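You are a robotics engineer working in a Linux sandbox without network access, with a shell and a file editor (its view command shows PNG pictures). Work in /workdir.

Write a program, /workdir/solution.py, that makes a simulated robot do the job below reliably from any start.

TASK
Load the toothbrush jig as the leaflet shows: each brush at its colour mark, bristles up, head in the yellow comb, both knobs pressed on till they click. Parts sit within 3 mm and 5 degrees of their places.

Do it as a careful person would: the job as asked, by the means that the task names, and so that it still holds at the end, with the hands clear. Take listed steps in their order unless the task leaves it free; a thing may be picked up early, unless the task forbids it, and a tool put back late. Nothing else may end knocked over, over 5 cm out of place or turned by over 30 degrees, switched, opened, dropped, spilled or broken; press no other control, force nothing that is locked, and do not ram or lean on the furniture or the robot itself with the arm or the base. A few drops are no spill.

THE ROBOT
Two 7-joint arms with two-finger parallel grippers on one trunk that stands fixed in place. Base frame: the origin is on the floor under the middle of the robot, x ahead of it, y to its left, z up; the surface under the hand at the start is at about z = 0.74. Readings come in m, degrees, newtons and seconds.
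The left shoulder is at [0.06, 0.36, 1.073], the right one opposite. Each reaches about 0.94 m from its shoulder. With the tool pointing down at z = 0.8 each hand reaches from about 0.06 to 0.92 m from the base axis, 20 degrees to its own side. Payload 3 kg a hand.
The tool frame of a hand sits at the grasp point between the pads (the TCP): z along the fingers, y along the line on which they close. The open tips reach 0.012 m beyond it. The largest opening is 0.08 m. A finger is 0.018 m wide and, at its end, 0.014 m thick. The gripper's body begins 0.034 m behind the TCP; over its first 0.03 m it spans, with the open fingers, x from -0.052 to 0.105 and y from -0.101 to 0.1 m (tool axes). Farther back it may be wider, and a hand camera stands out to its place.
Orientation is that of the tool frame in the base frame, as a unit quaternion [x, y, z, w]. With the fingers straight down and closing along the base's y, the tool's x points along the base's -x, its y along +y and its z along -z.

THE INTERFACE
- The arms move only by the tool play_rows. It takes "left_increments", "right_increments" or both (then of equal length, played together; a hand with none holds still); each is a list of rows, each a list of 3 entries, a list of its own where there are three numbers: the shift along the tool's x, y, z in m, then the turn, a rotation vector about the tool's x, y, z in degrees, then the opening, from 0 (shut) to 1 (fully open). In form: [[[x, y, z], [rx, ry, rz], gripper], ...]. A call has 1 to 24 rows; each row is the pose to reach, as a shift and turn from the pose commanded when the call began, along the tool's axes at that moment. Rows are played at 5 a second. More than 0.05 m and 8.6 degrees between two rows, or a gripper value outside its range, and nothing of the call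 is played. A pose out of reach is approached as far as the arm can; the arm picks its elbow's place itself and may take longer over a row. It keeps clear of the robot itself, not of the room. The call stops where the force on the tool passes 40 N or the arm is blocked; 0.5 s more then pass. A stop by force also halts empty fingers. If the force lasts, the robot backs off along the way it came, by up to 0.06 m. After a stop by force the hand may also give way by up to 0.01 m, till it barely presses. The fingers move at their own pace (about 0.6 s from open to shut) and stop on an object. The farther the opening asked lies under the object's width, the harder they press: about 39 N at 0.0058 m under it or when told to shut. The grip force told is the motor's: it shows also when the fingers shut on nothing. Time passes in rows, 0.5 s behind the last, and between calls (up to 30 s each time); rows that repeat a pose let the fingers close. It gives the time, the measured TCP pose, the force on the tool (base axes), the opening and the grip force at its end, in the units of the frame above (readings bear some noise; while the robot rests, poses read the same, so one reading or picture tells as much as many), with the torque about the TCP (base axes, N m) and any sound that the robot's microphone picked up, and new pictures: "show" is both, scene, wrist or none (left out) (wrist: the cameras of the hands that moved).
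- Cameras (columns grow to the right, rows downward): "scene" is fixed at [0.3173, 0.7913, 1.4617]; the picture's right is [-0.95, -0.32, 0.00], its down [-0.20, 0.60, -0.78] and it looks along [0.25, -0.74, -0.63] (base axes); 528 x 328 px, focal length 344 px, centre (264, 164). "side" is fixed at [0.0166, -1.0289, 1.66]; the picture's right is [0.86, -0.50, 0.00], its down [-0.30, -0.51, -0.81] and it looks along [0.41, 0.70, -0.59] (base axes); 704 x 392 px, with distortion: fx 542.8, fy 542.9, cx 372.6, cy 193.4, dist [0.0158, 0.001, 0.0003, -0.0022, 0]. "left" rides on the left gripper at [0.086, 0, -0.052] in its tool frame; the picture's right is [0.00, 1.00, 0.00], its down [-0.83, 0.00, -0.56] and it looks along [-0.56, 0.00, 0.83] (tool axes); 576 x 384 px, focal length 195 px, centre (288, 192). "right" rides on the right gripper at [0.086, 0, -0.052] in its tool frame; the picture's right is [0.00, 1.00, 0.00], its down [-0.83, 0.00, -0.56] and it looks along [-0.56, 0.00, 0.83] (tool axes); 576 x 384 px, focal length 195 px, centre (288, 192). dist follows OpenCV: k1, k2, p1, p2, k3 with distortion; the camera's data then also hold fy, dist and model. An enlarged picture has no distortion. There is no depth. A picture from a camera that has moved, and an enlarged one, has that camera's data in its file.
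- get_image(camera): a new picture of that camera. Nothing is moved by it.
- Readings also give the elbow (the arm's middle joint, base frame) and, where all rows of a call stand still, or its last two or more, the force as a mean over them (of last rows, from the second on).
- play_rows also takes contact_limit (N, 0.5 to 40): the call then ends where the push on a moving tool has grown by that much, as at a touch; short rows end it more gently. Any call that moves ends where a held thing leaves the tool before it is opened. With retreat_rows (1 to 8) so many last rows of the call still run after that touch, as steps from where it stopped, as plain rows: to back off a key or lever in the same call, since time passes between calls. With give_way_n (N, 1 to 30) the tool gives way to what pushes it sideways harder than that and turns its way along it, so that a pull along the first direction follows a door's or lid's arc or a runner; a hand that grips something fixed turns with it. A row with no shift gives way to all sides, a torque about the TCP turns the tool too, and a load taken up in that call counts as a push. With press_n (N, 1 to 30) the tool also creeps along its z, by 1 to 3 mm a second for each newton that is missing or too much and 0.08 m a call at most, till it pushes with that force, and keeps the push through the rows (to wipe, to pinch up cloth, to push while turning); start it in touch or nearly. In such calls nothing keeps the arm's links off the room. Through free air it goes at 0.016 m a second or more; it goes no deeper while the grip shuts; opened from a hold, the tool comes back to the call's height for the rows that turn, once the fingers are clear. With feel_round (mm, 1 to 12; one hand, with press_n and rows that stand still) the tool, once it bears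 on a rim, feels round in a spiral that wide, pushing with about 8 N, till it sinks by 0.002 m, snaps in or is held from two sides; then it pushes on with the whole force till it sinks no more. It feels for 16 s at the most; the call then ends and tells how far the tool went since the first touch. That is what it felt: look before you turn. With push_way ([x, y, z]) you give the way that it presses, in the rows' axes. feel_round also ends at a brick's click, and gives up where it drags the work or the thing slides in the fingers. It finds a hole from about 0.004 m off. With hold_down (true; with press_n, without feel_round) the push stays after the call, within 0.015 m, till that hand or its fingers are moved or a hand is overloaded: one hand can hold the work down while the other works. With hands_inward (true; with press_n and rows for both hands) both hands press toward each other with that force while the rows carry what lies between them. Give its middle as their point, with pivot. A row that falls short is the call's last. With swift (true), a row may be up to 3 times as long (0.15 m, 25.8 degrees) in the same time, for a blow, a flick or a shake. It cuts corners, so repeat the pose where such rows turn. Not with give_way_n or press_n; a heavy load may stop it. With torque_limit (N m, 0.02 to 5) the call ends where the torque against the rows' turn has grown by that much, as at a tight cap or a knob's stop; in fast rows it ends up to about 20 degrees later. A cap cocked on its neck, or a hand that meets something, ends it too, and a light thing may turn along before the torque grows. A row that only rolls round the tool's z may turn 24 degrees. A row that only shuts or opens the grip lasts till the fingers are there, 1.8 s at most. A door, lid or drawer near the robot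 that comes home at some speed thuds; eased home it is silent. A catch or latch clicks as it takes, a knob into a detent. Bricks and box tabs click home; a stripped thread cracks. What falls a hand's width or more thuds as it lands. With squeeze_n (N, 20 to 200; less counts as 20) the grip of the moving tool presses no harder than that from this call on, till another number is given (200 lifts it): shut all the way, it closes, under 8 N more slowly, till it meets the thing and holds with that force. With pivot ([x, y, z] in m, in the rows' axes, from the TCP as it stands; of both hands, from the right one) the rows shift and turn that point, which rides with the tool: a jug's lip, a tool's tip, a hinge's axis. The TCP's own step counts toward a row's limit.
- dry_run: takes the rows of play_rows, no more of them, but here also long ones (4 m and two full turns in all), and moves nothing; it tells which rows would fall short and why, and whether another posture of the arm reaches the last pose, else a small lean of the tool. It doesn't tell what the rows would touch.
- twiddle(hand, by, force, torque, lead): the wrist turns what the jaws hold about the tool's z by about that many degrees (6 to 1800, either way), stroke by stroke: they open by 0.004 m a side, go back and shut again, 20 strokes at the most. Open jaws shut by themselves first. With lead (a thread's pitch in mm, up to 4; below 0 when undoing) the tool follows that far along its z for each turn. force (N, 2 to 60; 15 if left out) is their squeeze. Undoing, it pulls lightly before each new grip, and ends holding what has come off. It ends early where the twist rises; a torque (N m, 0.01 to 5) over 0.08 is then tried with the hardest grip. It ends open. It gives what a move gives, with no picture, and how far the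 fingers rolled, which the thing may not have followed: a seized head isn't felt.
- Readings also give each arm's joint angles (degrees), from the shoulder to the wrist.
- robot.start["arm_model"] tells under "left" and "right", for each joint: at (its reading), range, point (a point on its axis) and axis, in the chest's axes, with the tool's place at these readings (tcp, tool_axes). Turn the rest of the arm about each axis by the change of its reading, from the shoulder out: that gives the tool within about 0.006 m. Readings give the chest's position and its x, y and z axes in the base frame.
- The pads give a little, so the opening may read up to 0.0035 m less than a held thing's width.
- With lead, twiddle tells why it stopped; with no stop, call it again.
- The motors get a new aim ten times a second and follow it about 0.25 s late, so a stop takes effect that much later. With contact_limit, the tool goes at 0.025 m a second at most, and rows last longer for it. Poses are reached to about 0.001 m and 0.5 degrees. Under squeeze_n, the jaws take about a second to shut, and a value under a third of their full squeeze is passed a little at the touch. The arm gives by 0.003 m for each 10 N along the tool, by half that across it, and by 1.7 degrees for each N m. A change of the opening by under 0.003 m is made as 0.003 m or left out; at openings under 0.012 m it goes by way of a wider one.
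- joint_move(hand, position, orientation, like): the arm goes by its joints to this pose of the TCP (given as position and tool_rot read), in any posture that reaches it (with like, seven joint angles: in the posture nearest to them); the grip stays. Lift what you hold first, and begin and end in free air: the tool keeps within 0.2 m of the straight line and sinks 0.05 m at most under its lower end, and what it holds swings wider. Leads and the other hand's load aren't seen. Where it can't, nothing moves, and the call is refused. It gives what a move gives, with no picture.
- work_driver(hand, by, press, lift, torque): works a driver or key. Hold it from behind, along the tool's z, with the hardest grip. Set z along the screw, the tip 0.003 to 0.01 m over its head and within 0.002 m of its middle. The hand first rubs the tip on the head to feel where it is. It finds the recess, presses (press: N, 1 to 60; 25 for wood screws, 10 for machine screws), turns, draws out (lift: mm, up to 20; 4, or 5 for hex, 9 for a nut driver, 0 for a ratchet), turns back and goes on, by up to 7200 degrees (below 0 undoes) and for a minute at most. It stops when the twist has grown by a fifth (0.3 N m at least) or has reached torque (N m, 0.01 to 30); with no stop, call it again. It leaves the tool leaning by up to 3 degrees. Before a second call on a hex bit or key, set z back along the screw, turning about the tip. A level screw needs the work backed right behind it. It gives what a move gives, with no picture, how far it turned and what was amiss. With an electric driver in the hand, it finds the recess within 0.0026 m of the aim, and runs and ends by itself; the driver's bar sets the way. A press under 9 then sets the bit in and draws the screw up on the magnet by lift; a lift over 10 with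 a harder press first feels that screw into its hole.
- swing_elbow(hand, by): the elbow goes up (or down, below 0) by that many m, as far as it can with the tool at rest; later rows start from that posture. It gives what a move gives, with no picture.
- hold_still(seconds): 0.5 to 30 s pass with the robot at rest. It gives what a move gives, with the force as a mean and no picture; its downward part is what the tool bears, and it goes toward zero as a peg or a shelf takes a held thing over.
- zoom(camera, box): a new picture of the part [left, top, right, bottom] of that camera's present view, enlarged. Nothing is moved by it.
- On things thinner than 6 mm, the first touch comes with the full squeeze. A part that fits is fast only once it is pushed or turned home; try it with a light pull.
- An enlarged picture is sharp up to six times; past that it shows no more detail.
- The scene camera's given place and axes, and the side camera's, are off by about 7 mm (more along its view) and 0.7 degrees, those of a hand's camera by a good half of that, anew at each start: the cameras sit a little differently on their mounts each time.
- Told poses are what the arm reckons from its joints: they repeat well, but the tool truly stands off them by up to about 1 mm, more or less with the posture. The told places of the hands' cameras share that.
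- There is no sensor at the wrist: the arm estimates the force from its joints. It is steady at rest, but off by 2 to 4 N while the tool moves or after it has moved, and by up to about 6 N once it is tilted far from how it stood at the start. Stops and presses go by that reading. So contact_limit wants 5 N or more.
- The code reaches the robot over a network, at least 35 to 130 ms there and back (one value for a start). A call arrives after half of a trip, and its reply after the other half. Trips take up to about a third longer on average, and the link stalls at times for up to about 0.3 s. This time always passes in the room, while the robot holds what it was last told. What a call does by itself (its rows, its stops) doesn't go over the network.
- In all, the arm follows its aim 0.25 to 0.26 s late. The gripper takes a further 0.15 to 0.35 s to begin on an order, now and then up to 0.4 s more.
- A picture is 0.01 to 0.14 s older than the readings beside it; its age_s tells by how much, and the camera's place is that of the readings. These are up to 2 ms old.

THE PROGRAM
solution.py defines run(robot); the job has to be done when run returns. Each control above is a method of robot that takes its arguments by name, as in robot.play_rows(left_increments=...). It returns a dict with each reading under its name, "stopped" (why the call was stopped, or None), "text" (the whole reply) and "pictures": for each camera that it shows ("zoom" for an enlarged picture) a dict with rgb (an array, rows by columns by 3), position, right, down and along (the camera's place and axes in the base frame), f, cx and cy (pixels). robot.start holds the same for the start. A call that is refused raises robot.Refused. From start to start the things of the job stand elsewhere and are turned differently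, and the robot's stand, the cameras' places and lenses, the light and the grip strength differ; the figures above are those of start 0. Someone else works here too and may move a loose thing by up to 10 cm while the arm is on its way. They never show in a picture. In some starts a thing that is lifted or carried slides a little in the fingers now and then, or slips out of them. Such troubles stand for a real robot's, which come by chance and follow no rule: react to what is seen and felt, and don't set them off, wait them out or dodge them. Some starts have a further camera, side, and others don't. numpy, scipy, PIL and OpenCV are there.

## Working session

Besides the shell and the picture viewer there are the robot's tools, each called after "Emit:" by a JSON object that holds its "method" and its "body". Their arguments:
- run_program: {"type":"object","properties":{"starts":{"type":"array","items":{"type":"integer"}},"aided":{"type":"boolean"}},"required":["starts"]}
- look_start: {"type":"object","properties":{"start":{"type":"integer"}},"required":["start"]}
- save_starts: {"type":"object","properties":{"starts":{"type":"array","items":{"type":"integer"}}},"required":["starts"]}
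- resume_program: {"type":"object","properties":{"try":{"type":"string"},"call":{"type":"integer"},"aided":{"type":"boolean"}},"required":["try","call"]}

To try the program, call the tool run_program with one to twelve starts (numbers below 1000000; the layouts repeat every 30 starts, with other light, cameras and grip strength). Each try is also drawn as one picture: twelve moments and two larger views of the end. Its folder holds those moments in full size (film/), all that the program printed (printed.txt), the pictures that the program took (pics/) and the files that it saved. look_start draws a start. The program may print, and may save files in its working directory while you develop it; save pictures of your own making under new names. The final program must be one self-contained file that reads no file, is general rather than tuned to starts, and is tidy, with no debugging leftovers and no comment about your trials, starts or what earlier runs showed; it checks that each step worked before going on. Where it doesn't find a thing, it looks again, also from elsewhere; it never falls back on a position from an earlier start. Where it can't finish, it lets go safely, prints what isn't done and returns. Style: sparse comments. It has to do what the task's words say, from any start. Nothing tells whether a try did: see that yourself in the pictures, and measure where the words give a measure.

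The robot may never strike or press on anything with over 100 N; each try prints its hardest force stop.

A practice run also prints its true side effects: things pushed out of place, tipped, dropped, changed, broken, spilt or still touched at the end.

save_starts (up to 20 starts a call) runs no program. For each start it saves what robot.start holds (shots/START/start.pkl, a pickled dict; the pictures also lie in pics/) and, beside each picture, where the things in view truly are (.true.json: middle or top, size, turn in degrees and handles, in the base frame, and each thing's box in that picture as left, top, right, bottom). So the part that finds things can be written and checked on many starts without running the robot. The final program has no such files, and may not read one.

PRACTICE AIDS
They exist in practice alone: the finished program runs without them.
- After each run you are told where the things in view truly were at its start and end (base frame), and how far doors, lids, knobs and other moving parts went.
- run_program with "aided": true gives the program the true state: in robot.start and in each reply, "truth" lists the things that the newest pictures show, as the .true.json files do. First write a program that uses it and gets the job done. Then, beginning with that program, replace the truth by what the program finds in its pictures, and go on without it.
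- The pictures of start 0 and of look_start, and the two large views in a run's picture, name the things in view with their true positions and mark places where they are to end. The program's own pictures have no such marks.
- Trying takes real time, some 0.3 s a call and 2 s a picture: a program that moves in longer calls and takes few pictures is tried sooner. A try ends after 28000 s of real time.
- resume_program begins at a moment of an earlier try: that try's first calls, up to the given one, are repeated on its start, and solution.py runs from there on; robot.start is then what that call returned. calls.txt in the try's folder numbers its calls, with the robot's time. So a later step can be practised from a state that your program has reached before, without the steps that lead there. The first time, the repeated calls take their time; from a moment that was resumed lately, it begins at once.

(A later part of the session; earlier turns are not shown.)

```bash
cd /workdir/dev; cat p6_job.py
```

```text
# ---------------------------------------------------------------- the job

HOVER = 55 * MM
TABLE_GUESS = 0.74


def in_place(seat, T):
    off = inv(seat) @ T
    return (np.abs(off[:3, 3]) < np.array((2.1, 2.1, 3.5)) * MM).all() and (np.abs(angles(off)) < 2).all()


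class Cell:
    """The two hands and what they know of the table."""

    def __init__(self, robot):
        self.hands = [Hand(robot, "left"), Hand(robot, "right")]
        self.jig, self.marks, self.fixed, self.parts = None, [], [], []
        self.doubts = []  # places where something unseen was felt
        self.duds = []  # places that were examined in vain

    @property
    def table(self):
        return self.jig[2, 3] - PLATE

    def seated(self, *sorts):
        return [part for part in self.parts if part.seat is not None and part.kind.sort in sorts]

    def loose(self, kind):
        return [part for part in self.parts if part.seat is None and part.kind.upright is kind]

    def propped(self, part):
        level_on_table = abs(part.T[2, 3] - self.table) < 2 * MM and abs(angles(part.T)[1]) < 1
        return not (level_on_table and part.kind in part.kind.upright.stances)

    def fallen(self, part):
        return part.kind is not part.kind.upright or self.propped(part)

    def things(self, *without):
        return [(part.T, part.kind.solid) for part in self.parts if part not in without]

    def room(self, *without):
        brushes = [part for part in self.seated("brush") if part not in without]
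        return Room(self.table, self.fixed + self.doubts + self.things(*without, *brushes)
                    + [(part.T, SEATED_BRUSH) for part in brushes])

    def rooms(self, part):
        """What is in the way of taking a part, and of seating it: the fingers fit between the brushes."""
        return self.room(part), self.room(part, *self.seated("brush"))

    def cover(self, *without):
        return Boxes([(self.jig, WALLS + POSTS)] + self.things(*without))

    # Moving about

    def park(self, hand):
        goal = tool_pose(0.62, 0.61 * hand.side, hand.shoulder[2] - 0.12)
        if norm((hand.tool - goal)[:3, 3]) > 0.02:
            rise = hand.within_reach(raised(hand.tool, np.clip(goal[2, 3] - 0.05 - hand.tool[2, 3], 0, 0.12)))
            self.carry(hand, rise, goal)
            hand.unwind()

    def carry(self, hand, *goals, **options):
        arrived = hand.move(*goals, **options)
        hand.check_grip()
        if not arrived:
            raise Trouble(f"the {hand.name} hand was stopped on its way")

    def travel(self, hand, goal, gap=None):
        """Goes to a pose over whatever lies between, with the other hand out of the way."""
        self.park(self.hands[hand is self.hands[0]])
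        room, load = self.room(hand.part), hand.part and (hand.part.kind.boxes, inv(hand.hold))
        width = round(max(hand.gap, gap or 0), 3)
        ends = min(12 * MM, *(room.spare(T, width, load) - 0.5 * MM for T in (hand.tool, goal)))
        for height in self.table + np.array((0, 70, 85, 100, 120, 150, 200)) * MM:
            way = [raised(T, max(0.0, height - T[2, 3])) for T in (hand.tool, goal)]
            if all(room.spare(T, width, load) > ends for T in hand.path(way, 0.012)[len(hand.path(way[:1], 0.012)):]):
                break
        self.carry(hand, *way, goal, gap=gap)
        hand.unwind()

    # Looking

    def find_jig(self):
        hand = self.hands[0]
        self.park(self.hands[1])
        for x, y in ((0.58, 0.08), (0.62, -0.05), (0.6, 0.25), (0.48, 0.05)):
            self.carry(hand, tool_pose(x, y, TABLE_GUESS + 0.26), gap=OPEN)
            view = hand.look()
            jig = spot_jig([view], TABLE_GUESS + PLATE)
            if jig is not None:
                self.jig, agreement = fit([("light", PLATE_RIM), ("not light", SOCKETS)], jig, [view], FLAT, None, (8, 4, 2))
                self.marks = read_marks([view], fit([("not light", SOCKETS)], self.jig, [view], SHIFTS, None, (4, 2))[0])
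                note("jig", show(self.jig), agreement, self.marks)
                if agreement > 0.4:
                    return
        raise Lost("the jig was not found")

    def study(self, hand):
        """Calibrates a hand's camera on the jig."""
        s, (x, y, z), views = hand.side, self.jig[:3, 3], []
        self.park(self.hands[hand is self.hands[0]])
        for extra in (0.0, 0.03):
            for T, ends in ((tool_pose(x - 0.01, y + 0.05 * s, z + 0.15), (1, -1)),
                            (tool_pose(x - 0.05, y + 0.05 * s, z + 0.13, 60 * s), (s,)),
                            (tool_pose(x - 0.08, y + 0.10 * s, z + 0.12, 0, -25), (s,)),
                            (tool_pose(x - 0.05, y + 0.14 * s, z + 0.14, -45 * s, 20), (s,)),
                            (tool_pose(x + 0.05, y + 0.13 * s, z + 0.14, -90 * s), (s, -s))):
                self.carry(hand, hand.within_reach(raised(T, extra)), gap=OPEN)
                views += [hand.look(apply(self.jig, block((-125, 70), (60 * e, 185 * e), (0,)))) for e in ends]
            hand.jig, agreement = calibrate(hand, views, self.jig, jig_outline(self.marks))
            note(hand.name, show(hand.jig), agreement, show(hand.mount))
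            if agreement > 0.7:
                hand.doubt = 1.5 * MM
                return views
        raise Lost(f"the {hand.name} camera could not be calibrated")

    def overview(self, hand, shift=0.0):
        """Views of a hand's side of the table."""
        s, (x, y, z), views = hand.side, self.jig[:3, 3] + (shift, shift * hand.side, shift), []
        self.park(self.hands[hand is self.hands[0]])
        for T in (tool_pose(x + 0.05, y + 0.13 * s, z + 0.14, -90 * s), tool_pose(x + 0.06, y + 0.28 * s, z + 0.25),
                  tool_pose(x - 0.11, y + 0.32 * s, z + 0.25), tool_pose(x - 0.24, y + 0.2 * s, z + 0.25, 0, 14)):
            T = hand.within_reach(T)
            self.carry(hand, hand.within_reach(raised(hand.tool, max(0.0, z + 0.13 - hand.tool[2, 3]))), T, gap=OPEN)
            views.append(hand.look())
        return views

    def missing(self, kind):
        return [wanted for wanted, _ in self.steps()].count(kind) - sum(part.kind.upright is kind for part in self.parts)

    def take_stock(self, views, before):
        """Finds the loose parts; one that has moved since before may have tumbled, and gets a closer look."""
        self.parts = [part for part in self.parts if part.seat is not None]
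        area = (0.6, self.jig[1, 3]), (0.44, 0.72)
        top, kinds = TopView(views, *area, self.cover()), (*COMBS.values(), BAR, *BRUSHES.values(), KNOB)
        for kind in filter(self.missing, kinds):
            self.parts += [Part(kind, T) for T in
                           detect(top, kind, self.missing(kind), self.table, [(self.jig, JIG_SOLID)] + self.things())]
        for part in [part for part in self.parts if before and part.seat is None]:
            if not any(old.kind is part.kind and norm((old.T - part.T)[:3, 3]) < 4 * MM for old in before):
                self.parts.remove(part)
                if not self.examine(part.kind, part.T @ pose(z=part.kind.back / 2)):
                    self.parts.append(part)
        for kind in filter(self.missing, kinds):
            lines = [old.T @ pose(z=old.kind.back / 2) for old in before if old.kind.upright is kind and old.seat is None
                     and self.fallen(old) and old.T[2, 3] < self.table + 42 * MM]
            lines += rummage(kind, self.single_out(kind, views), *area, self.table)
            ranks = [i + 4 * sum(norm((line - dud)[:2, 3]) < 0.03 for dud in self.duds) for i, line in enumerate(lines)]
            for i in np.argsort(ranks)[:3]:
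                if self.missing(kind) and not self.examine(kind, lines[i]):
                    self.duds.append(lines[i])
        return not any(map(self.missing, kinds))

    def survey(self, views=None):
        before, self.doubts = self.parts, []
        views = views or [view for hand in self.hands for view in self.overview(hand)]
        if not self.take_stock(views, before):
            self.take_stock([view for hand in self.hands[::-1] for view in self.overview(hand, 0.06)] + views, self.parts)

    def single_out(self, kind, views):
        alike = (kind.colour, "blue") if kind.colour == "white" else (kind.colour,)
        known = [(part.T, part.kind.solid) for part in self.parts if part.kind.colour in alike]
        for view in views:
            view.single_out(kind.colour, known + self.fixed[1:] + [(self.jig, WALLS + [mark(y, -1) for y in SLOTS])])
        return views

    def nearer_hand(self, T):
        return self.hands[int(T[1, 3] < self.jig[1, 3] / 2)]

    def look_from(self, hand, tool, points=None):
        tool = hand.within_reach(tool)
        while self.room().spare(tool, OPEN) < 10 * MM:
            tool = hand.within_reach(pose(-0.01, 0, 0.01) @ tool)
        self.travel(hand, tool, OPEN)
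        return hand.look(points)

    def examine(self, kind, line):
        """Looks from all round at what lies along a line, and notes it if it is a part of this kind."""
        hand, reach = self.nearer_hand(line), kind.half / MM + 25
        points = apply(line, block((-reach, reach), (-30, 30), (-20, 30)))
        tools = [tool_pose(*line[:2, 3], self.table + 0.1 + 0.4 * kind.half, angles(line)[0] + yaw) for yaw in (0, 90, 180, 270)]
        tools = sorted((T for T in tools if hand.spare_turn(T) > 16), key=lambda T: hand.split(T)[3])
        views = [self.look_from(hand, T, points) for T in tools]
        line = trace(kind, line, self.single_out(kind, views))
        note("trace", show(line))
        stance, T, agreement = recognise(kind, line, views, hand.jig[2, 3] - PLATE, self.cover())
        known = [part for part in self.parts if part.kind.upright is kind]
        if agreement < 0.56 or any(norm((part.T - T)[:3, 3]) < 10 * MM for part in known):
            return False
        if stance is LYING_KNOB:
            T = min(T, T @ pose(yaw=180), key=lambda S: abs(wrap(angles(S)[0] - hand.bearing(S) + 45 * hand.side)))
        if kind is KNOB:
            yaw = angles(T)[0] * (stance is LYING_KNOB)
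            view = self.look_from(hand, tool_pose(*T[:2, 3], T[2, 3] + 0.07, yaw), apply(T, block((-20, 20), (-20, 20), (0, 20))))
            T = fit(stance.outline, T, [view], ROUND, None, (3, 1.5))[0]
            if stance is LYING_KNOB and not hollow(T @ stance.stance, view):
                T = T @ pose(yaw=180)
            if stance is KNOB and hollow(raised(T, KNOB.top), view):
                stance = UPTURNED_KNOB
        note("examine", kind.name, show(stance.stance)[3:], agreement, show(T))
        self.parts.append(Part(stance, T, examined=True))
        return True

    def seek(self, part):
        """Looks for a part round the place where it is expected."""
        self.parts.remove(part)
        kind, (x, y) = part.kind.upright, part.T[:2, 3]
        view = self.look_from(self.nearer_hand(part.T), tool_pose(x - 0.03, y, self.table + 0.22))
        lines = rummage(kind, self.single_out(kind, [view]), (x, y), (kind.half + 0.1,) * 2, self.table)
        if not any(self.examine(kind, line) for line in lines[:2]):
            raise Trouble(f"the {kind.name} is not where it should be")

    def prepare(self):
        self.find_jig()
        close, views = [], []
        for hand in self.hands:
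            close += self.study(hand)
            self.marks = read_marks(close, hand.jig)
            note(self.marks)
            views += self.overview(hand)
        self.jig = self.hands[0].jig.copy()
        self.jig[:3, 3] = np.mean([hand.jig[:3, 3] for hand in self.hands], 0)
        self.fixed = [(self.jig, JIG_SOLID)]
        leaflet = spot_leaflet(views, self.jig)
        if leaflet is None:
            leaflet = spot_leaflet(views + self.overview(self.hands[1], 0.06), self.jig)
        if leaflet is not None:
            self.fixed.append((leaflet @ LEAFLET_LEAN, LEAFLET))
        with contextlib.suppress(Trouble):
            self.survey(views)

    def sight(self, hand, part, tool, gap):
        """Goes over a loose part and measures it from close by; the bar is also seen from over a hole."""
        views, over = [], raised(tool, HOVER)
        if part.kind is BAR:
            way = part.T[:3, 0] * np.sign(part.T[:3, 0] @ tool[:3, 0])
            for T in (pose(*way * shift) @ over for shift in (0.11, 0.08, -0.13, -0.09)):
                if not views and self.room().approach(hand, T, gap) >= 0:
                    self.travel(hand, T, gap)
                    views.append(hand.look(apply(part.T, BAR.corners)))
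        self.travel(hand, over, gap)
        views.append(hand.look(apply(part.T, part.kind.corners)))
        if not self.propped(part):
            part.T[2, 3] = hand.jig[2, 3] - PLATE
        T, agreement = fit(part.kind.outline, part.T, views, ROUND if part.kind.sort == "knob" else FLAT, self.cover(part),
                           (10, 5, 2.5, 1.2))
        note("sight", part.kind.name, round(agreement, 2), show(T), show(inv(part.T) @ T))
        if agreement < (0.45 if part.examined else 0.6):
            self.parts.remove(part)
            raise Trouble(f"the {part.kind.name} is not where it was")
        part.T = T

    def gauge(self, hand, least=0.0, helper=None):
        """Measures how the part sits in the hand, as far as the cameras can tell; gives the hand's view."""
        kind, T = hand.part.kind, hand.tool @ inv(hand.hold)
        views = [hand.look()]
        if helper:
            views.append(helper.look())
            views[1].own += views[0].own
        if kind.sort != "knob":
            S, agreement = fit_held(kind, T, views)
            note("gauge", kind.name, round(agreement, 2), show(inv(T) @ S))
            if agreement < least:
                raise Trouble(f"the {kind.name} sits badly in the fingers")
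            if agreement > 0.4:
                T, hand.hold = S, inv(S) @ hand.tool
        views[0].own.append((T, kind.solid))
        return views[0]

    def aim(self, hand, local, height, offset=None):
        """Measures the jig and the held part from this posture; gives the part's seat."""
        views = []
        if offset is not None:
            self.travel(hand, hand.within_reach(pose(*offset) @ raised(hand.jig @ local @ hand.hold, height)))
            views.append(self.gauge(hand))
        self.travel(hand, raised(hand.jig @ local @ hand.hold, height))
        views.append(self.gauge(hand, 0.5))
        combs = self.seated("comb") if hand.part.kind.sort == "brush" else []
        outline = jig_outline(self.marks) + [(shade, [apply(comb.seat, piece) for piece in pieces])
                                             for comb in combs for shade, pieces in comb.kind.outline[:1]]
        jig, agreement = fit(outline, hand.jig, views, FLAT if offset is None else SHIFTS, self.cover(hand.part, *combs),
                             (2.5, 1.2))
        note("aim", round(agreement, 2), show(inv(hand.jig) @ jig))
        return (jig if agreement > 0.5 else hand.jig) @ local

    def check(self, part, least):
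        """Whether a part lies in its seat, as the hand that put it there sees it."""
        view = part.placer.look(apply(part.T, part.kind.corners))
        T, part.agreement = fit_level(part.kind.outline, part.T, [view], freedom=FLAT[part.kind is BAR:])
        note("check", part.kind.name, round(part.agreement, 2), show(inv(part.T) @ T))
        if part.agreement > least and in_place(part.T, T):
            return True
        part.seat = None
        if part.agreement <= least:
            raise Trouble(f"the {part.kind.name} does not lie as it was put")
        part.T = T
        return False

    # Handling

    def pick(self, hand, part, grasp):
        self.sight(hand, part, part.T @ grasp.approach, grasp.gap + 0.02)
        self.take(hand, part, grasp.approach, grasp.hold, grasp.gap)

    def take(self, hand, part, approach, hold, gap):
        goal = part.T @ approach
        self.carry(hand, raised(goal, part.kind.top + 4 * MM), gap=gap)
        if hand.touch(goal, 7) and hand.tool[2, 3] > goal[2, 3] + 2.5 * MM:
            raise Trouble(f"the fingers met something beside the {part.kind.name}")
        hand.grip(0.0)
        if not 0.4 * part.kind.width < hand.gap < part.kind.width + 5 * MM:
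            raise Trouble(f"the {part.kind.name} was not gripped")
        x, _, z = apply(inv(goal), hand.tool[:3, 3])
        hand.part, hand.hold = part, hold @ pose(x, 0, z)
        self.carry(hand, raised(hand.tool, 0.04), stride=0.015)

    def lower(self, hand, T, height):
        """Lowers the held part from this height until it touches; gives how far it stays above T."""
        self.carry(hand, raised(T @ hand.hold, height), stride=0.015)
        hand.touch(raised(T @ hand.hold, -1.5 * MM))
        return hand.height(T)

    def wiggle(self, hand, seat, along, across):
        """Feels for the seat along a small rectangle, with a light push."""
        loop = [(1, -1), (1, -1 / 3), (1, 1 / 3), (1, 1), (-1, 1), (-1, 1 / 3), (-1, -1 / 3), (-1, -1)]
        hand.press(4, [seat[:3, :3] @ (x * along * MM, y * across * MM, 0) for x, y in loop * 2 + [(0, 0)] * 3])
        return hand.height(seat)

    def release(self, hand, T, slack=5 * MM):
        hand.part.T, hand.part = T, None
        hand.grip(hand.gap + 2 * slack)
        self.carry(hand, raised(hand.tool, 0.025), stride=0.012)
        self.carry(hand, raised(hand.tool, HOVER - 0.025), gap=0.045)

    def put_down(self, hand, T):
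        self.gauge(hand)
        self.travel(hand, raised(T @ hand.hold, 0.04))
        self.gauge(hand)
        if self.lower(hand, T, 14 * MM) > (7 + 4 * len(self.doubts)) * MM:
            self.doubts.append((T, hand.part.kind.solid))
            raise Trouble(f"something lies under the {hand.part.kind.name}")
        self.release(hand, T)

    def drag(self, hand, part, tool, shift):
        local = inv(part.T) @ tool
        self.sight(hand, part, tool, 0.04)
        tool = part.T @ local
        self.carry(hand, raised(tool, 8 * MM), gap=0.0)
        hand.touch(raised(tool, -4 * MM))
        hand.press(5, [(0, 0, 0)] * 3 + list(np.linspace((0, 0, 0), shift, int(norm(shift) / (6 * MM)) + 2)))
        self.carry(hand, raised(hand.tool, HOVER), gap=0.05)
        part.T = pose(*shift * 0.9) @ part.T
        self.seek(part)

    def hand_over(self, part, giver, first, give, taker, second):
        """One hand takes the part across its sides from the other, and lays it down."""
        righted = part.kind.righted
        across = part.kind.stance @ inv(righted.stance) @ second.hold
        self.pick(giver, part, first)
        self.carry(giver, giver.within_reach(raised(giver.tool, give[2, 3] - giver.tool[2, 3])), give)
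        self.carry(taker, give @ inv(giver.hold) @ across @ pose(z=-0.1), gap=0.06)
        self.gauge(giver, 0.4, taker)
        take = giver.tool @ inv(giver.hold) @ across
        self.carry(taker, take @ pose(z=-0.08), gap=righted.width + 0.022)
        self.carry(taker, take @ pose(z=-0.035), stride=0.02)
        if not taker.touch(take, 8):
            taker.grip(0.0)
        if not 0.4 * righted.width < taker.gap < righted.width + 8 * MM:
            taker.move(take, gap=0.04)
            taker.move(take @ pose(z=-0.12))
            raise Trouble(f"the {taker.name} hand did not get the {righted.name}")
        giver.grip(giver.gap + 0.02)
        giver.part, taker.part, taker.hold, part.kind = None, part, second.hold, righted
        self.carry(giver, giver.tool @ pose(z=-0.12), stride=0.02)
        self.lay_aside(taker)
        self.seek(part)

    def lay_aside(self, hand):
        part, seat = hand.part, self.jig @ self.open_steps()[0][1]
        part.T = hand.tool @ inv(hand.hold)
        stop = plan_stop(self.hands, *self.rooms(part), part, seat, hand, hand.hold)
        if stop is None:
            raise Lost(f"there is no room to lay the {part.kind.name} down")
        self.put_down(hand, stop)

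    def tilt(self, part, hand, grasp, hold, stop):
        """Sets a knob down so far tipped over that it settles on its next face."""
        self.pick(hand, part, grasp)
        hand.hold = hold
        self.put_down(hand, stop)
        self.seek(part)

    def insert(self, hand, local):
        """Lowers the held part into its seat and lets go; tells whether it went in."""
        kind, back = hand.part.kind, (hand.jig @ local @ hand.hold)[:3, 0]
        if kind is KNOB:
            seat = self.aim(hand, local, 24 * MM, (0, 0, 0.04))
            if self.lower(hand, seat, 18 * MM) > 7 * MM:
                hand.press(8, feel_round=4)
            home = hand.height(seat) < 7 * MM
        elif kind is BAR:
            seat = self.aim(hand, local, 36 * MM, back * 0.11 + (0, 0, 0.025))
            home = self.lower(hand, seat, 29 * MM) < 5 * MM
            for along in (0.7, 2, 3.2):
                home = home or self.wiggle(hand, seat, along, 2) < 5 * MM
        elif kind.sort == "comb":
            seat = self.aim(hand, local, 16 * MM, back * 0.09 + hand.jig[:3, :3] @ (-0.8 * local[0, 3], 0, 0.052))
            home = self.lower(hand, seat, 11 * MM) < 1.8 * MM
            for size in (1.3, 1.8, 2.5):
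                home = home or self.wiggle(hand, seat, size, 1.5 * size) < 2.2 * MM
        else:
            seat = self.aim(hand, local, 22 * MM)
            home = self.lower(hand, seat, 13 * MM) < 2.5 * MM
        if home:
            self.release(hand, seat, 1.8 * MM if kind.sort == "brush" else 4 * MM)
        else:
            self.carry(hand, raised(hand.tool, 0.025), stride=0.012)
        return home

    def click(self, hand, knob, clicks):
        """Presses a knob on with the shut fingertips."""
        yaw = hand.split(hand.tool)[3]
        top = tool_pose(*apply(knob.T, (0, 0, KNOB.top + 12 * MM)), yaw)
        self.carry(hand, raised(top, 0.03), gap=0.0)
        self.carry(hand, raised(top, 7 * MM), stride=0.012)
        hand.touch(raised(top, -2 * MM))
        for force in (18, 25, 30):
            if hand.clicks == clicks:
                hand.press(force)
        self.carry(hand, raised(top, 0.02), stride=0.01)
        self.carry(hand, raised(top, 0.04), gap=0.045)
        if hand.clicks == clicks:
            raise Trouble("the knob did not click")

    def fit_in(self, hand, part, local):
        """Seats the held part, and takes it up again while it lies askew."""
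        clicks = hand.clicks
        for again in range(3):
            if again:
                self.take_back(part)
            if not (self.insert(hand, local) or self.insert(hand, local)):
                raise Trouble(f"the {part.kind.name} did not go in")
            part.placer, part.hold = hand, hand.hold
            if part.kind is KNOB:
                self.click(hand, part, clicks)
            if part.kind is KNOB or self.check(part, 0.55):
                part.seat, self.duds = local, []
                return
        raise Trouble(f"the {part.kind.name} stays askew in its seat")

    def take_back(self, part):
        self.take(part.placer, part, part.hold, part.hold, part.kind.width + 4 * MM)

    def inspect(self):
        """Looks at each seated brush again, and seats those anew that have been knocked."""
        for part in sorted(self.seated("brush"), key=lambda part: part.placer.name):
            local = part.seat
            self.travel(part.placer, raised(part.T @ part.hold, HOVER), 0.045)
            if not self.check(part, max(0.55, part.agreement - 0.2)):
                self.take_back(part)
                self.fit_in(part.placer, part, local)

    def advance(self, kind, seat):
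        """Seats a part of this kind, or rights one, or brings one to where it can be taken."""
        parts = sorted(self.loose(kind), key=lambda part: norm((part.T - seat)[:3, 3]) if kind is KNOB else -part.T[1, 3])
        if not parts:
            raise Trouble(f"no {kind.name} is in sight")
        fallen = [part for part in parts if self.fallen(part)]
        for part in fallen:
            plan = not self.propped(part) and plan_righting(self.hands, *self.rooms(part), part, seat)
            if plan:
                note("tilt" if kind is KNOB else "handover", kind.name)
                (self.tilt if kind is KNOB else self.hand_over)(part, *plan)
                return
        for part in parts * (not fallen):
            plan = plan_direct(self.hands, *self.rooms(part), part, seat)
            if plan:
                _, hand, grasp, target = plan
                note("direct", part.kind.name, hand.name, grasp.along, grasp.pitch, grasp.roll, grasp.gap)
                self.pick(hand, part, grasp)
                self.fit_in(hand, part, inv(self.jig) @ target)
                return
        for part in fallen or parts:
            plan = plan_relay(self.hands, *self.rooms(part), part, seat)
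            if plan:
                hand, grasp, stop = plan
                note("relay", part.kind.name, hand.name, grasp.along, grasp.pitch, grasp.roll, grasp.skew, grasp.gap, show(stop))
                self.pick(hand, part, grasp)
                self.put_down(hand, stop)
                if fallen or grasp.skew:
                    self.seek(part)
                return
        for part in fallen or parts:
            plan = plan_drag(self.hands, self.room(part), part)
            if plan:
                hand, tool, shift = plan
                note("drag", part.kind.name, hand.name, show(tool), shift)
                self.drag(hand, part, tool, shift)
                return
        raise Trouble(f"no {kind.name} is within reach")

    def free(self, hand):
        """Lays down what a hand holds, or takes the empty hand off the work."""
        if hand.part:
            hand.move(raised(hand.tool, 0.04), stride=0.015)
            hand.check_grip()
            self.lay_aside(hand)
        elif hand.tool[2, 3] < TABLE_GUESS + 0.1:
            hand.grip(hand.gap + 4 * MM)
            hand.move(raised(hand.tool, HOVER), stride=0.015)

    def clear(self):
        for hand in sorted(self.hands, key=lambda hand: hand.part is not None):
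            self.free(hand)

    def steps(self):
        yield from ((COMBS[colour], pose(COMB_X[colour] * MM, yaw=90)) for colour in COMBS)
        yield from ((BRUSHES[colour], pose(0, y * MM, COMB_FLOOR * MM)) for colour, y in zip(self.marks, SLOTS))
        yield BAR, pose(POST_X * MM, 0, SHOULDER * MM, 90)
        yield from ((KNOB, pose(POST_X * MM, y * MM, SHOULDER * MM + BAR.top)) for y in (POST_Y, -POST_Y))

    def open_steps(self):
        seats = [part.seat[:3, 3] for part in self.parts if part.seat is not None]
        return [(kind, local) for kind, local in self.steps() if all(norm(seat - local[:3, 3]) > MM for seat in seats)]

    def work(self):
        troubles, surveyed, inspected, tries = 0, 0, None, collections.Counter()
        while steps := self.open_steps():
            tries[len(steps)] += 1 + (surveyed < troubles)
            TAG[0] = steps[0][0].name
            if tries[len(steps)] > 24:
                raise Lost(f"the {steps[0][0].name} could not be seated")
            try:
                if surveyed < troubles:
                    self.clear()
                    self.survey()
                    surveyed = troubles
                fallen = [(kind, local) for kind, local in steps if any(map(self.fallen, self.loose(kind)))]
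                kind, local = (fallen or steps)[0]
                if not fallen and kind is not KNOB and inspected != (troubles, kind is BAR):
                    self.inspect()
                    inspected = troubles, kind is BAR
                self.advance(kind, self.jig @ local)
            except Trouble as trouble:
                print(f"Looking again: {trouble}.")
                troubles += 1

    def leave(self):
        """Sets down whatever a hand still holds and parks both."""
        for hand in self.hands:
            with contextlib.suppress(Trouble, Lost, hand.robot.Refused):
                self.free(hand)
            with contextlib.suppress(Trouble, hand.robot.Refused):
                if hand.part:
                    hand.touch(raised(hand.tool, self.table - hand.tool[2, 3]))
                    self.release(hand, hand.tool @ inv(hand.hold))
                self.park(hand)


def run(robot):
    cell = Cell(robot)
    try:
        cell.prepare()
        EXTRA.update({h.name: (h.jig, h.mount) for h in cell.hands})
        cell.work()
        print("The jig is loaded.")
    except (Trouble, Lost, robot.Refused) as reason:
        left = ", ".join(kind.name for kind, _ in cell.open_steps()) if cell.parts else "all parts"
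        print(f"Giving up: {reason}. Not loaded: {left}.")
    cell.leave()
```

```bash
cd /workdir/dev; cat p4_hand.py p5_plan.py; cat t_fail.py devlog.py tr.sh
```

```text
# ---------------------------------------------------------------- hands

DOWN = np.diag([-1.0, 1.0, -1.0, 1.0])
OPEN = 0.08
WRIST, WRIST_ASIDE, FOLDED, STRETCHED = 0.207, 0.088, 0.235, 0.712


def tool_pose(x, y, z, yaw=0.0, pitch=0.0, roll=0.0):
    """At yaw 0 the fingers point down and close along y, with the camera on the robot's side."""
    return pose(x, y, z, yaw, pitch, roll) @ DOWN


def camera_pose(picture):
    u, _, vt = np.linalg.svd(np.column_stack([picture[k] for k in ("right", "down", "along")]))
    T = pose(*picture["position"])
    T[:3, :3] = u @ vt
    return T


class Hand:
    def __init__(self, robot, name):
        self.robot, self.name, self.side = robot, name, 1 if name == "left" else -1
        chest, axes = np.array(robot.start["chest position"]), np.array(robot.start["chest axes"])
        self.shoulder = chest + robot.start["arm_model"][name]["point"][0] @ axes
        self.mount, self.doubt = np.eye(4), 7 * MM
        self.jig, self.part, self.hold, self.clicks = None, None, None, 0
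        rgb = robot.start["pictures"][name]["rgb"][:250].reshape(-1, 3) + 1.0
        self.gains = np.median(rgb.mean(1, keepdims=True) / rgb, 0).astype(np.float32)
        self.read(robot.start)
        self.opening = self.gap
        first = robot.start["pictures"][name]
        self.camera = inv(self.tool) @ camera_pose(first)
        self.f, self.centre, self.size = first["f"], np.array([first["cx"], first["cy"]]), np.array(first["rgb"].shape[1::-1])

    def read(self, reply):
        self.tool = pose(*reply[self.name + "_position"])
        self.tool[:3, :3] = Rotation.from_quat(reply[self.name + "_tool_rot"]).as_matrix()
        self.gap, self.force = reply[self.name + "_finger_gap"], np.array(reply[self.name + "_force"])
        self.reply = reply
        self.clicks += "snap" in reply["text"].partition("heard")[2] or "click" in reply["text"].partition("heard")[2]

    def split(self, T):
        """A pose as position, yaw and lean; the yaw is the one that the wrist can turn to."""
        axis = np.cross([0, 0, -1], T[:3, 2])
        lean = axis / max(norm(axis), 1e-9) * np.arccos(np.clip(-T[2, 2], -1, 1))
        yaw = angles(twist(np.r_[0, 0, 0, -lean]) @ T @ DOWN)[0]
        return np.r_[T[:3, 3], wrap(yaw, self.bearing(T) - 45 * self.side), np.degrees(lean)]

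    @staticmethod
    def join(v):
        return twist(np.r_[v[:3], np.radians(v[4:])]) @ tool_pose(0, 0, 0, v[3])

    def bearing(self, T):
        x, y, _ = apply(T, (0, 0, -WRIST)) - self.shoulder
        return np.degrees(np.arctan2(y, x))

    def span(self, T):
        """The distance from the shoulder to the wrist."""
        v = apply(T, (0, 0, -WRIST)) - self.shoulder
        along = v @ T[:3, 2]
        return np.hypot(along, norm(v - along * T[:3, 2]) - WRIST_ASIDE)

    def spare_reach(self, T):
        span = self.span(T)
        return min(STRETCHED - span, span - FOLDED)

    def spare_turn(self, T):
        return 164 - abs(self.split(T)[3] - self.bearing(T) + 45 * self.side)

    def reaches(self, T):
        return self.spare_reach(T) > 0 and self.spare_turn(T) > 14

    def is_at(self, T, slack=1.0):
        off = inv(T) @ self.tool
        turn = np.degrees(Rotation.from_matrix(off[:3, :3]).magnitude())
        return norm(off[:3, 3]) < 1.5 * MM * slack and turn < 1.3 * slack

    def within_reach(self, T):
        """The pose, shifted along the arm as far as needed."""
        T = T.copy()
        while self.spare_reach(T) < 0.008:
            T[:2, 3] += (self.shoulder - T[:3, 3])[:2] * np.copysign(0.01, self.span(T) - 0.5)
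        return T

    def play(self, steps, gap=None, **options):
        """Plays poses given relative to the present one."""
        self.opening = self.opening if gap is None else gap
        rows = [[step[:3, 3].tolist(), Rotation.from_matrix(step[:3, :3]).as_rotvec(degrees=True).tolist(),
                 float(np.clip(self.opening / OPEN, 0, 1))] for step in steps]
        self.read(self.robot.play_rows(**{self.name + "_increments": rows}, **options))
        return self.reply["stopped"]

    def path(self, targets, stride):
        points, poses = [self.split(T) for T in (self.tool, *targets)], []
            turn = abs(b[3] - a[3]) + norm(b[4:] - a[4:])
            n = int(max(norm(b[:3] - a[:3]) / stride, turn / 7.5)) + 1
            poses += [self.join(a + (b - a) * k / n) for k in range(1, n + 1)]
        return poses

    def glide(self, targets, stride, **options):
        poses = self.path(targets, stride)
        for chunk in np.array_split(np.array(poses + poses[-1:]), len(poses) // 22 + 1):
            if self.play([inv(self.tool) @ T for T in chunk], **options):
                return False
        return True

    def move(self, *targets, gap=None, stride=0.04):
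        """Goes through the poses in free air; tells whether it arrived."""
        self.opening = self.opening if gap is None else gap
        return self.glide(targets, stride) and (
            self.is_at(targets[-1]) or self.glide(targets[-1:], stride) and self.is_at(targets[-1], 3))

    def touch(self, target, force=5):
        """Goes slowly to the pose; tells whether it met something."""
        return not self.glide([target], 0.04, contact_limit=force)

    def press(self, force, shifts=((0, 0, 0),) * 6, **options):
        """Pushes down with a force while it goes through shifts in the base frame."""
        axes = self.tool[:3, :3].T
        self.play([pose(*axes @ shift) for shift in shifts], press_n=force, push_way=(-axes[:, 2]).tolist(), **options)

    def grip(self, gap):
        self.play([pose()], gap)

    def check_grip(self):
        if self.part and self.gap < 4 * MM:
            part, self.part = self.part, None
            part.T = self.tool @ inv(self.hold)
            raise Trouble(f"the {part.kind.name} slipped out of the fingers")

    def height(self, T):
        """How far the held part is above a pose."""
        self.check_grip()
        note("off", show(inv(T) @ self.tool @ inv(self.hold)))
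        return (inv(T) @ self.tool @ inv(self.hold))[2, 3]

    def unwind(self):
        """Brings an elbow that has drifted sideways back over the arm."""
        q, bearing = self.reply[self.name + "_joint angles"], self.bearing(self.tool)
        high = self.tool[2, 3] > self.shoulder[2] - 0.17
        if 30 < abs(q[2]) < (180 if high else 65) and self.tool[2, 2] < -0.9:
            like = [-self.side * bearing, q[1] * np.cos(np.radians(q[2])), 0, q[3], 0, 45,
                    self.side * (self.split(self.tool)[3] - bearing)]
            note("unwind", self.name, q)
            with contextlib.suppress(self.robot.Refused):
                self.read(self.robot.joint_move(hand=self.name, position=self.tool[:3, 3].tolist(), like=like,
                                                orientation=Rotation.from_matrix(self.tool[:3, :3]).as_quat().tolist()))

    def look(self, points=None):
        """A picture, enlarged round the points if there are any."""
        if points is not None:
            frame = self.tool @ self.camera @ self.mount
            p = apply(inv(frame), points)
            pixels = np.clip(self.centre + self.f * p[:, :2] / np.maximum(p[:, 2:], 0.01), 0, self.size)
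            half = self.size / 2 * np.clip(((np.ptp(pixels, axis=0) + 12) / self.size).max(), 1 / 6, 1)
            middle = np.clip((pixels.min(0) + pixels.max(0)) / 2, half, self.size - half)
            if half[0] < 0.42 * self.size[0]:
                box = np.round(np.r_[middle - half, middle + half]).astype(int).tolist()
                return self.view(self.robot.zoom(camera=self.name, box=box)["pictures"]["zoom"])
        return self.view(self.robot.get_image(camera=self.name)["pictures"][self.name])

    def view(self, picture):
        # A picture's axes are told more finely than the tool's.
        self.tool = self.tool.copy()
        self.tool[:3, :3] = camera_pose(picture)[:3, :3] @ self.camera[:3, :3].T
        return View(picture, self)


# ---------------------------------------------------------------- planning

@functools.lru_cache(None)
def fingers(gap):
    return Boxes([(pose(), finger_pieces(gap))])


class Part:
    def __init__(self, kind, T, examined=False):
        self.kind, self.T, self.examined = kind, T, examined
        self.seat, self.placer, self.hold, self.agreement = None, None, None, 0.0


class Grasp:
    """The tool's pose on a part. Roll and skew gain reach; the part squares up to the pads as they shut."""

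    def __init__(self, kind, along, yaw, pitch, roll, lift, slack, skew=0):
        turn = pose(roll=roll) @ pose(pitch=pitch) @ tool_pose(0, 0, 0, yaw)
        self.gap = round(kind.width + (2 * slack + 0.25 * abs(roll) + 0.57 * abs(skew)) * MM, 4)
        low = apply(turn, finger_pieces(self.gap)[0]).min(0)[2], apply(turn, finger_pieces(self.gap)[3]).min(0)[2]
        x, y, _ = apply(turn, (0, 0, 7 * MM))
        self.approach = pose(along * MM, yaw=skew) @ pose(-x, -y, lift * MM - min(low)) @ turn
        self.bite = kind.flank - max(apply(self.approach, block((-9, 9), (s * self.gap / MM / 2,), (12,)))[:, 2].min()
                                     for s in (1, -1))
        self.hold = pose(along * MM - x, 0, self.approach[2, 3]) @ pose(roll=-roll) @ turn
        self.along, self.pitch, self.roll, self.skew = along, pitch, roll, skew
        self.off = abs(along + 8 if kind.sort == "brush" else along)
        self.cost = self.off / 40 + abs(pitch) / 20 + abs(roll) / 6 + abs(skew) / 8 + (lift - 1.5) / 10 + (6 - slack) / 6


@functools.lru_cache(None)
def grasps(kind):
    pitches, rolls = (0, 8, -8, 16, -16, 24, -24, 32, -32), (0, 5, -5, 9, -9)
    if kind is KNOB:
        choices = ((0,), range(0, 360, 15), (0, 12, -12, 24, -24), (0,), (2.5, 11.5))
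    elif kind.sort == "knob":
        choices = ((0,), range(0, 360, 180 if kind is LYING_KNOB else 30), range(-42, 43, 6), (0,), (1.5,))
    elif kind is BAR:
        choices = ((0, 12, -12, 25, -25), (0, 180), pitches, rolls[:3], (1.6,))
    elif kind.sort == "comb":
        places = [29 * tooth for tooth in range(-5, 6)] + [132, -132] * (kind is kind.upright)
        choices = (places, (0, 180), pitches[:5], rolls + (14, -14, 20, -20), (2.5, 11.5))
    elif kind.sort == "bar":
        choices = ((0, 25, -25, 50, -50, 75, -75), (0, 180), pitches, rolls, (1.6, 6))
    else:
        choices = ((-75, -60, -45, -30, -22, -15, -8, 0, 8, 16, 26, 40, 52), (0, 180), pitches, rolls, (1.6,))
    found = [Grasp(kind, *choice) for choice in itertools.product(*choices, (6, 3))]
    if kind.sort == "brush":
        found += [Grasp(kind, *choice) for choice in itertools.product(
            (-60, -35, -8, 16), (0, 180), (24, -24, 32, -32, 38, -38), (0,), (1.6,), (6,), (20, -20, 32, -32, 45, -45, 56, -56))]
    return sorted((grasp for grasp in found if grasp.bite > 2.5 * MM), key=lambda grasp: grasp.cost)


class Room:
    """What stands in the way of a hand."""

    def __init__(self, table, placed):
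        self.table, self.boxes = table, Boxes(placed)
        self.top = Boxes([(pose(0.7, 0, table), [block((-600, 600), (-1200, 1200), (-50, 0))])])

    def spare(self, tool, gap, load=None):
        """How much clearance is left beyond what is needed; a load is boxes and their pose in the hand."""
        spare = min(self.boxes.clearance(HAND_BODY, tool) - 3 * MM, self.top.clearance(HAND_BODY, tool) - 6 * MM,
                    self.boxes.clearance(fingers(gap), tool) - 1 * MM)
        return spare if load is None else min(spare, self.boxes.clearance(load[0], tool @ load[1]))

    def approach(self, hand, tool, gap):
        """The clearance on the way down to a pose; below zero where the hand cannot get there."""
        if not hand.reaches(tool):
            return -1.0
        spare = self.spare(tool, gap)
        return spare if spare < 0 else min(spare, *(self.spare(raised(tool, h * MM), gap) for h in (12, 30, 55)))


def tightness(spare):
    return max(0.0, 1 - spare / (4 * MM))


def effort(hand, *tools):
    """Prefers short turns of the wrist and an arm that is not stretched."""
    yaws = [hand.split(T)[3] for T in (hand.tool, *tools)]
    return (np.abs(np.diff(yaws)).sum() / 900
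            + sum(max(0.0, 0.3 - 6 * hand.spare_reach(T)) + max(0.0, 0.4 - hand.spare_turn(T) / 100) for T in tools))


def options(hands, room, kind, T, limit=np.inf):
    """Yields the hands and grasps that can take a part at T, with their costs, plain grasps first."""
    for grasp, hand in itertools.product(grasps(kind), hands):
        if grasp.cost > limit:
            return
        spare = room.approach(hand, T @ grasp.approach, grasp.gap)
        squared = T @ grasp.approach @ inv(grasp.hold)
        if spare >= 0 and (not grasp.skew or room.boxes.clearance(kind.boxes, squared) > 0):
            yield grasp.cost + tightness(spare), hand, grasp


def fit_for_seat(kind, grasp):
    """Whether a part held like this can be put into the jig."""
    off, pitch = (25, 16) if kind is BAR else (29, 8) if kind.sort == "comb" else (40, 32)
    return grasp.off <= off and abs(grasp.pitch) <= pitch and abs(grasp.roll) <= 5 and not grasp.skew


def plan_direct(hands, room, seat_room, part, seat):
    """The cheapest (cost, hand, grasp, target) that takes the part to its seat in one go, or None."""
    kind, best = part.kind, None
    for cost, hand, grasp in options(hands, room, kind, part.T, 4):
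        if best and grasp.cost > best[0]:
            break
        for target in [seat @ pose(yaw=turn) for turn in kind.turns] * fit_for_seat(kind, grasp):
            spare = seat_room.approach(hand, target @ grasp.hold, kind.width + 3 * MM)
            total = cost + tightness(spare) / 2 + effort(hand, part.T @ grasp.approach, target @ grasp.hold)
            if spare >= 0 and (best is None or total < best[0]):
                best = total, hand, grasp, target
    return best


def plan_stop(hands, room, seat_room, part, seat, hand, hold):
    """A free place on the table for a held part, from where it can be taken to its seat, or None."""
    kind = part.kind
    gives = [(other, grasp) for grasp, other, turn in itertools.product(grasps(kind)[:24], hands, kind.turns)
             if fit_for_seat(kind, grasp) and not grasp.roll
             and seat_room.approach(other, seat @ pose(yaw=turn) @ grasp.hold, kind.width + 3 * MM) >= 0]
    stops = [pose(x, seat[1, 3] + y, room.table, yaw) for x in np.arange(0.38, 0.8, 0.04)
             for y in np.arange(-0.44, 0.45, 0.04) for yaw in range(0, 360, 30)]
    stops.sort(key=lambda T: norm((T - part.T)[:3, 3]) + 1.2 * norm((T - seat)[:3, 3]) + norm((T - part.T)[:3, 0]) / 20)
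    for stop in stops:
        if (hand.spare_reach(stop @ hold) > 0.02 and room.boxes.clearance(part.kind.boxes, stop, 0.04) > 0.03
                and room.approach(hand, stop @ hold, kind.width + 12 * MM) > 3 * MM
                and any(h.spare_reach(stop @ g.hold) > 0.02 and room.approach(h, stop @ g.hold, g.gap) > 3 * MM
                        for h, g in gives[:8])
                and (not kind.righted or plan_righting(hands, room, seat_room, Part(kind, stop), seat))):
            return stop
    return None


def plan_relay(hands, room, seat_room, part, seat):
    """The (hand, grasp, stop) that takes the part to a better place on the table, or None."""
    takes = sorted(itertools.islice(options(hands, room, part.kind, part.T), 30), key=lambda option: option[0])
    for _, hand, grasp in takes[:10]:
        stop = plan_stop(hands, room, seat_room, part, seat, hand, grasp.hold)
        if stop is not None:
            return hand, grasp, stop
    return None


def plan_handover(hands, room, part):
    """The (giver, grasp, its pose in the air, taker, grasp) that roll a long part by a quarter turn, or None."""
    righted = part.kind.righted
    quarter = part.kind.stance @ inv(righted.stance)
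    seconds = [g for g in grasps(righted) if not g.roll and not g.skew and g.gap > righted.width + 10 * MM]
    best = None
    for cost, giver, first in itertools.islice(options(hands, room, part.kind, part.T), 200):
        taker = hands[giver is hands[0]]
        for yaw in (0, 180):
            give = pose(0.6, 0, room.table + 0.16, yaw, 0, -angles(quarter)[2] / 2) @ first.hold
            if first.skew or give[1, 2] * giver.side > 0 or not giver.reaches(give):
                continue
            for second in seconds:
                if best and cost + second.cost > best[0]:
                    break
                between = inv(first.hold) @ quarter @ second.hold
                if taker.reaches(give @ between) and all(
                        WHOLE_HAND.clearance(WHOLE_HAND, pose(z=a) @ between @ pose(z=-b), 0.04) > 0.025
                        for a, b in ((0, 0), (0, 0.04), (0.04, 0))):
                    best = cost + second.cost, giver, first, give, taker, second
    return best and best[1:]


def plan_tilt(hands, room, seat_room, part, seat):
    """The (hand, grasp, new hold, stop) that tip a knob towards upright, far enough to settle so, or None."""
    middle, axis = pose(z=KNOB.top / 2), part.kind.stance[:3, 2]
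    takes = list(options(hands, room, part.kind, part.T))
    for size, (_, hand, grasp), way in itertools.product((72, 66, 60), takes, (1, -1)):
        turn = twist(np.r_[0, 0, 0, grasp.hold[:3, 1] * np.radians(size * way)])
        hold = middle @ turn @ inv(middle) @ grasp.hold
        if turn[2, :3] @ axis - axis[2] > 0.4 and room.top.clearance(HAND_BODY, pose(0.6, 0, room.table) @ hold) > 7 * MM:
            stop = plan_stop(hands, room, seat_room, Part(KNOB, part.T), seat, hand, hold)
            if stop is not None:
                return hand, grasp, hold, stop
    return None


def plan_righting(hands, room, seat_room, part, seat):
    return plan_tilt(hands, room, seat_room, part, seat) if part.kind.sort == "knob" else plan_handover(hands, room, part)


def fingertips(hand, room, part):
    """Yields the poses in which the shut fingertips can be laid on a part, with their costs."""
    kind, tips = part.kind, np.vstack(finger_pieces(0.0))
    for along in {"brush": (-75, -50, -25, 0, 20), "knob": (0,)}.get(kind.sort, (0, 45, -45, 90, -90, 130, -130)):
        point = apply(part.T, (along * MM, 0, kind.back))
        bearing = np.degrees(np.arctan2(*(point - hand.shoulder)[1::-1]))
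        leans = [(bearing, pitch) for pitch in (0, 12, 24, 32, 38)] + [(angles(part.T)[0] + yaw, 0) for yaw in (0, 90)]
        for (yaw, pitch), flip in itertools.product(leans, (180, 0)):
            turn = pose(yaw=yaw, pitch=-pitch) @ tool_pose(0, 0, 0, flip)
            low = apply(turn, tips)
            tool = pose(*point - low[low[:, 2] < low[:, 2].min() + 1e-4].mean(0)) @ turn
            if hand.spare_reach(tool) > 3 * MM and room.approach(hand, tool, 0.0) >= 0:
                yield (abs(along) + pitch) / 4000, tool


def plan_drag(hands, room, part):
    """The (hand, tool pose, shift) that draws a part nearer by the fingertips laid on it, or None."""
    kind, shifts, choices = part.kind, [], []
    least = min(0.024, room.boxes.clearance(kind.boxes, part.T, 0.03) - MM)
    for way in (pose(yaw=angles(part.T)[0] + heading)[:3, 0] for heading in range(0, 360, 15)):
        tips_over = kind is kind.upright and kind.sort in ("brush", "comb") and abs(way @ part.T[:3, 0]) < 0.95
        for length in np.arange(0.015, 0.11 * (not tips_over), 0.015):
            free = room.boxes.clearance(kind.boxes, pose(*way * length) @ part.T, 0.03)
            if free < least:
                break
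            shifts.append((way * length, free))
    for hand in hands:
        for (cost, tool), (shift, free) in itertools.product(fingertips(hand, room, part), shifts):
            choices.append((cost + norm((part.T[:3, 3] + shift - hand.shoulder)[:2]) - free / 2, hand, tool, shift))
    for _, hand, tool, shift in sorted(choices, key=lambda choice: choice[0]):
        if all(room.approach(hand, pose(*shift * share) @ tool, 0.0) >= 0 for share in (1, 0.75, 0.5, 0.25)):
            return hand, tool, shift
    return None




_aim, _check, _prep = Cell.aim, Cell.check, Cell.prepare
FAULT = {}
def prep2(self):
    _prep(self)
    rng = FAULT['rng'] = np.random.default_rng(int(self.jig[0, 3] * 1e8))
    FAULT['drop'] = {15 - int(rng.integers(2)), int(rng.integers(8, 13)), int(rng.integers(4, 8)), int(rng.integers(1, 4))}
    FAULT['back'] = {15 - int(rng.integers(2)), int(rng.integers(4, 14)), 3}
    print('faults', FAULT['drop'], FAULT['back'])
def aim2(self, hand, local, height, offset=None):
    n = len(self.open_steps())
    if n in FAULT['drop']:
        FAULT['drop'].remove(n)
        goal = raised(hand.jig @ local @ hand.hold, height); a, b = hand.split(hand.tool), hand.split(goal)
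        T = hand.join(a + (b - a) * FAULT['rng'].uniform(0.45, 0.8)); T[2, 3] = max(goal[2, 3], self.table + 0.085)
        self.travel(hand, T); note('DROP', hand.part.kind.name, show(hand.tool @ inv(hand.hold)))
        hand.grip(0.035); hand.grip(0.0); hand.check_grip()
    return _aim(self, hand, local, height, offset)
def check2(self, part, least):
    ok = _check(self, part, least); n = len(self.open_steps())
    if n in FAULT['back']:
        FAULT['back'].remove(n); note("BACK", part.kind.name); part.seat = None; return False
    return ok
Cell.aim, Cell.check, Cell.prepare = aim2, check2, prep2


# ---- development only
import pickle, time
VIEWS = []
_view_init = View.__init__
def _logged(self, picture, hand):
    _view_init(self, picture, hand)
    ok, jpg = cv2.imencode('.png', picture['rgb'])
    VIEWS.append(dict(arm=hand.name, tool=self.tool, gap=self.gap, mount=hand.mount.copy(), camera=hand.camera, gains=hand.gains, t=hand.reply.get('time_s'),
                      pic={k: v for k, v in picture.items() if k != 'rgb'}, png=jpg, tag=TAG[0]))
    self.index = len(VIEWS) - 1; self.t = hand.reply.get('time_s')
TAG = ['']
View.__init__ = _logged
_read = Hand.read
TRACE = []
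def _read2(self, reply):
    _read(self, reply)
    extra = [l for l in reply['text'].split('\n') if not l.startswith(('time_s', 'left_', 'right_', 'chest', 'left joints', 'right joints'))]
    if not reply.get('pictures') or not TRACE: TRACE.append(f"{reply['time_s']:.1f} {self.name[0]} {np.round(self.tool[:3,3]*1000,1).tolist()} {np.round(self.split(self.tool)[3:6],1).tolist()} gap {self.gap*1000:.1f} grip {reply[self.name+'_grip_force']} F {self.force.tolist()} M {reply[self.name+'_moment']} q {[round(q) for q in reply[self.name+'_joint angles']]} v{len(VIEWS)} {' | '.join(extra)}")
Hand.read = _read2
_print = print
def print(*a):
    s = ' '.join(str(x) for x in a); TRACE.append('## ' + s); _print(s)
def note(*a):
    TRACE.append('#  ' + ' '.join(str(np.round(x, 4).tolist()) if isinstance(x, (np.ndarray, np.floating)) else str(x) for x in a))
def show(T):
    return np.round(np.r_[T[:3, 3] * 1000, angles(T)], 2).tolist()
EXTRA = {}
_run = run
def run(robot):
    t0 = time.time()
    try:
        _run(robot)
    finally:
        _print('real', round(time.time() - t0), 'cpu', round(time.process_time()))
        pickle.dump((VIEWS, EXTRA), open('views.pkl', 'wb'))
        open('trace.txt', 'w').write('\n'.join(TRACE))
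FITS = []
_fit = fit
def fit(outline, T, views, freedom=FLAT, obstacles=None, reaches=(5, 2.5, 1.2)):
    S, a = _fit(outline, T, views, freedom, obstacles, reaches)
    kind = [k.name + (str(n) if n else '') for b in [*BRUSHES.values(), *COMBS.values(), BAR, KNOB] for n, k in enumerate(b.stances) if k.outline is outline]
    FITS.append(dict(kind=kind[0] if kind else 'jig', T=T.copy(), S=S.copy(), a=a, views=[v.index for v in views], freedom=freedom, outline=None if kind else outline, own=[list(v.own) for v in views], t=views[-1].t,
                     obstacles=None if obstacles is None else vars(obstacles), reaches=reaches))
    return S, a
EXTRA['fits'] = FITS
#!/bin/bash
# tr.sh run from to : trace without joints
awk -v a=$2 -v b=$3 '{ if ($1+0>0) t=$1+0; if (t>=a && t<=b) print }' /workdir/runs/$1/trace.txt | sed -E 's/ q \[[^]]*\]//; s/, /,/g' | cut -c1-${4:-230}
```

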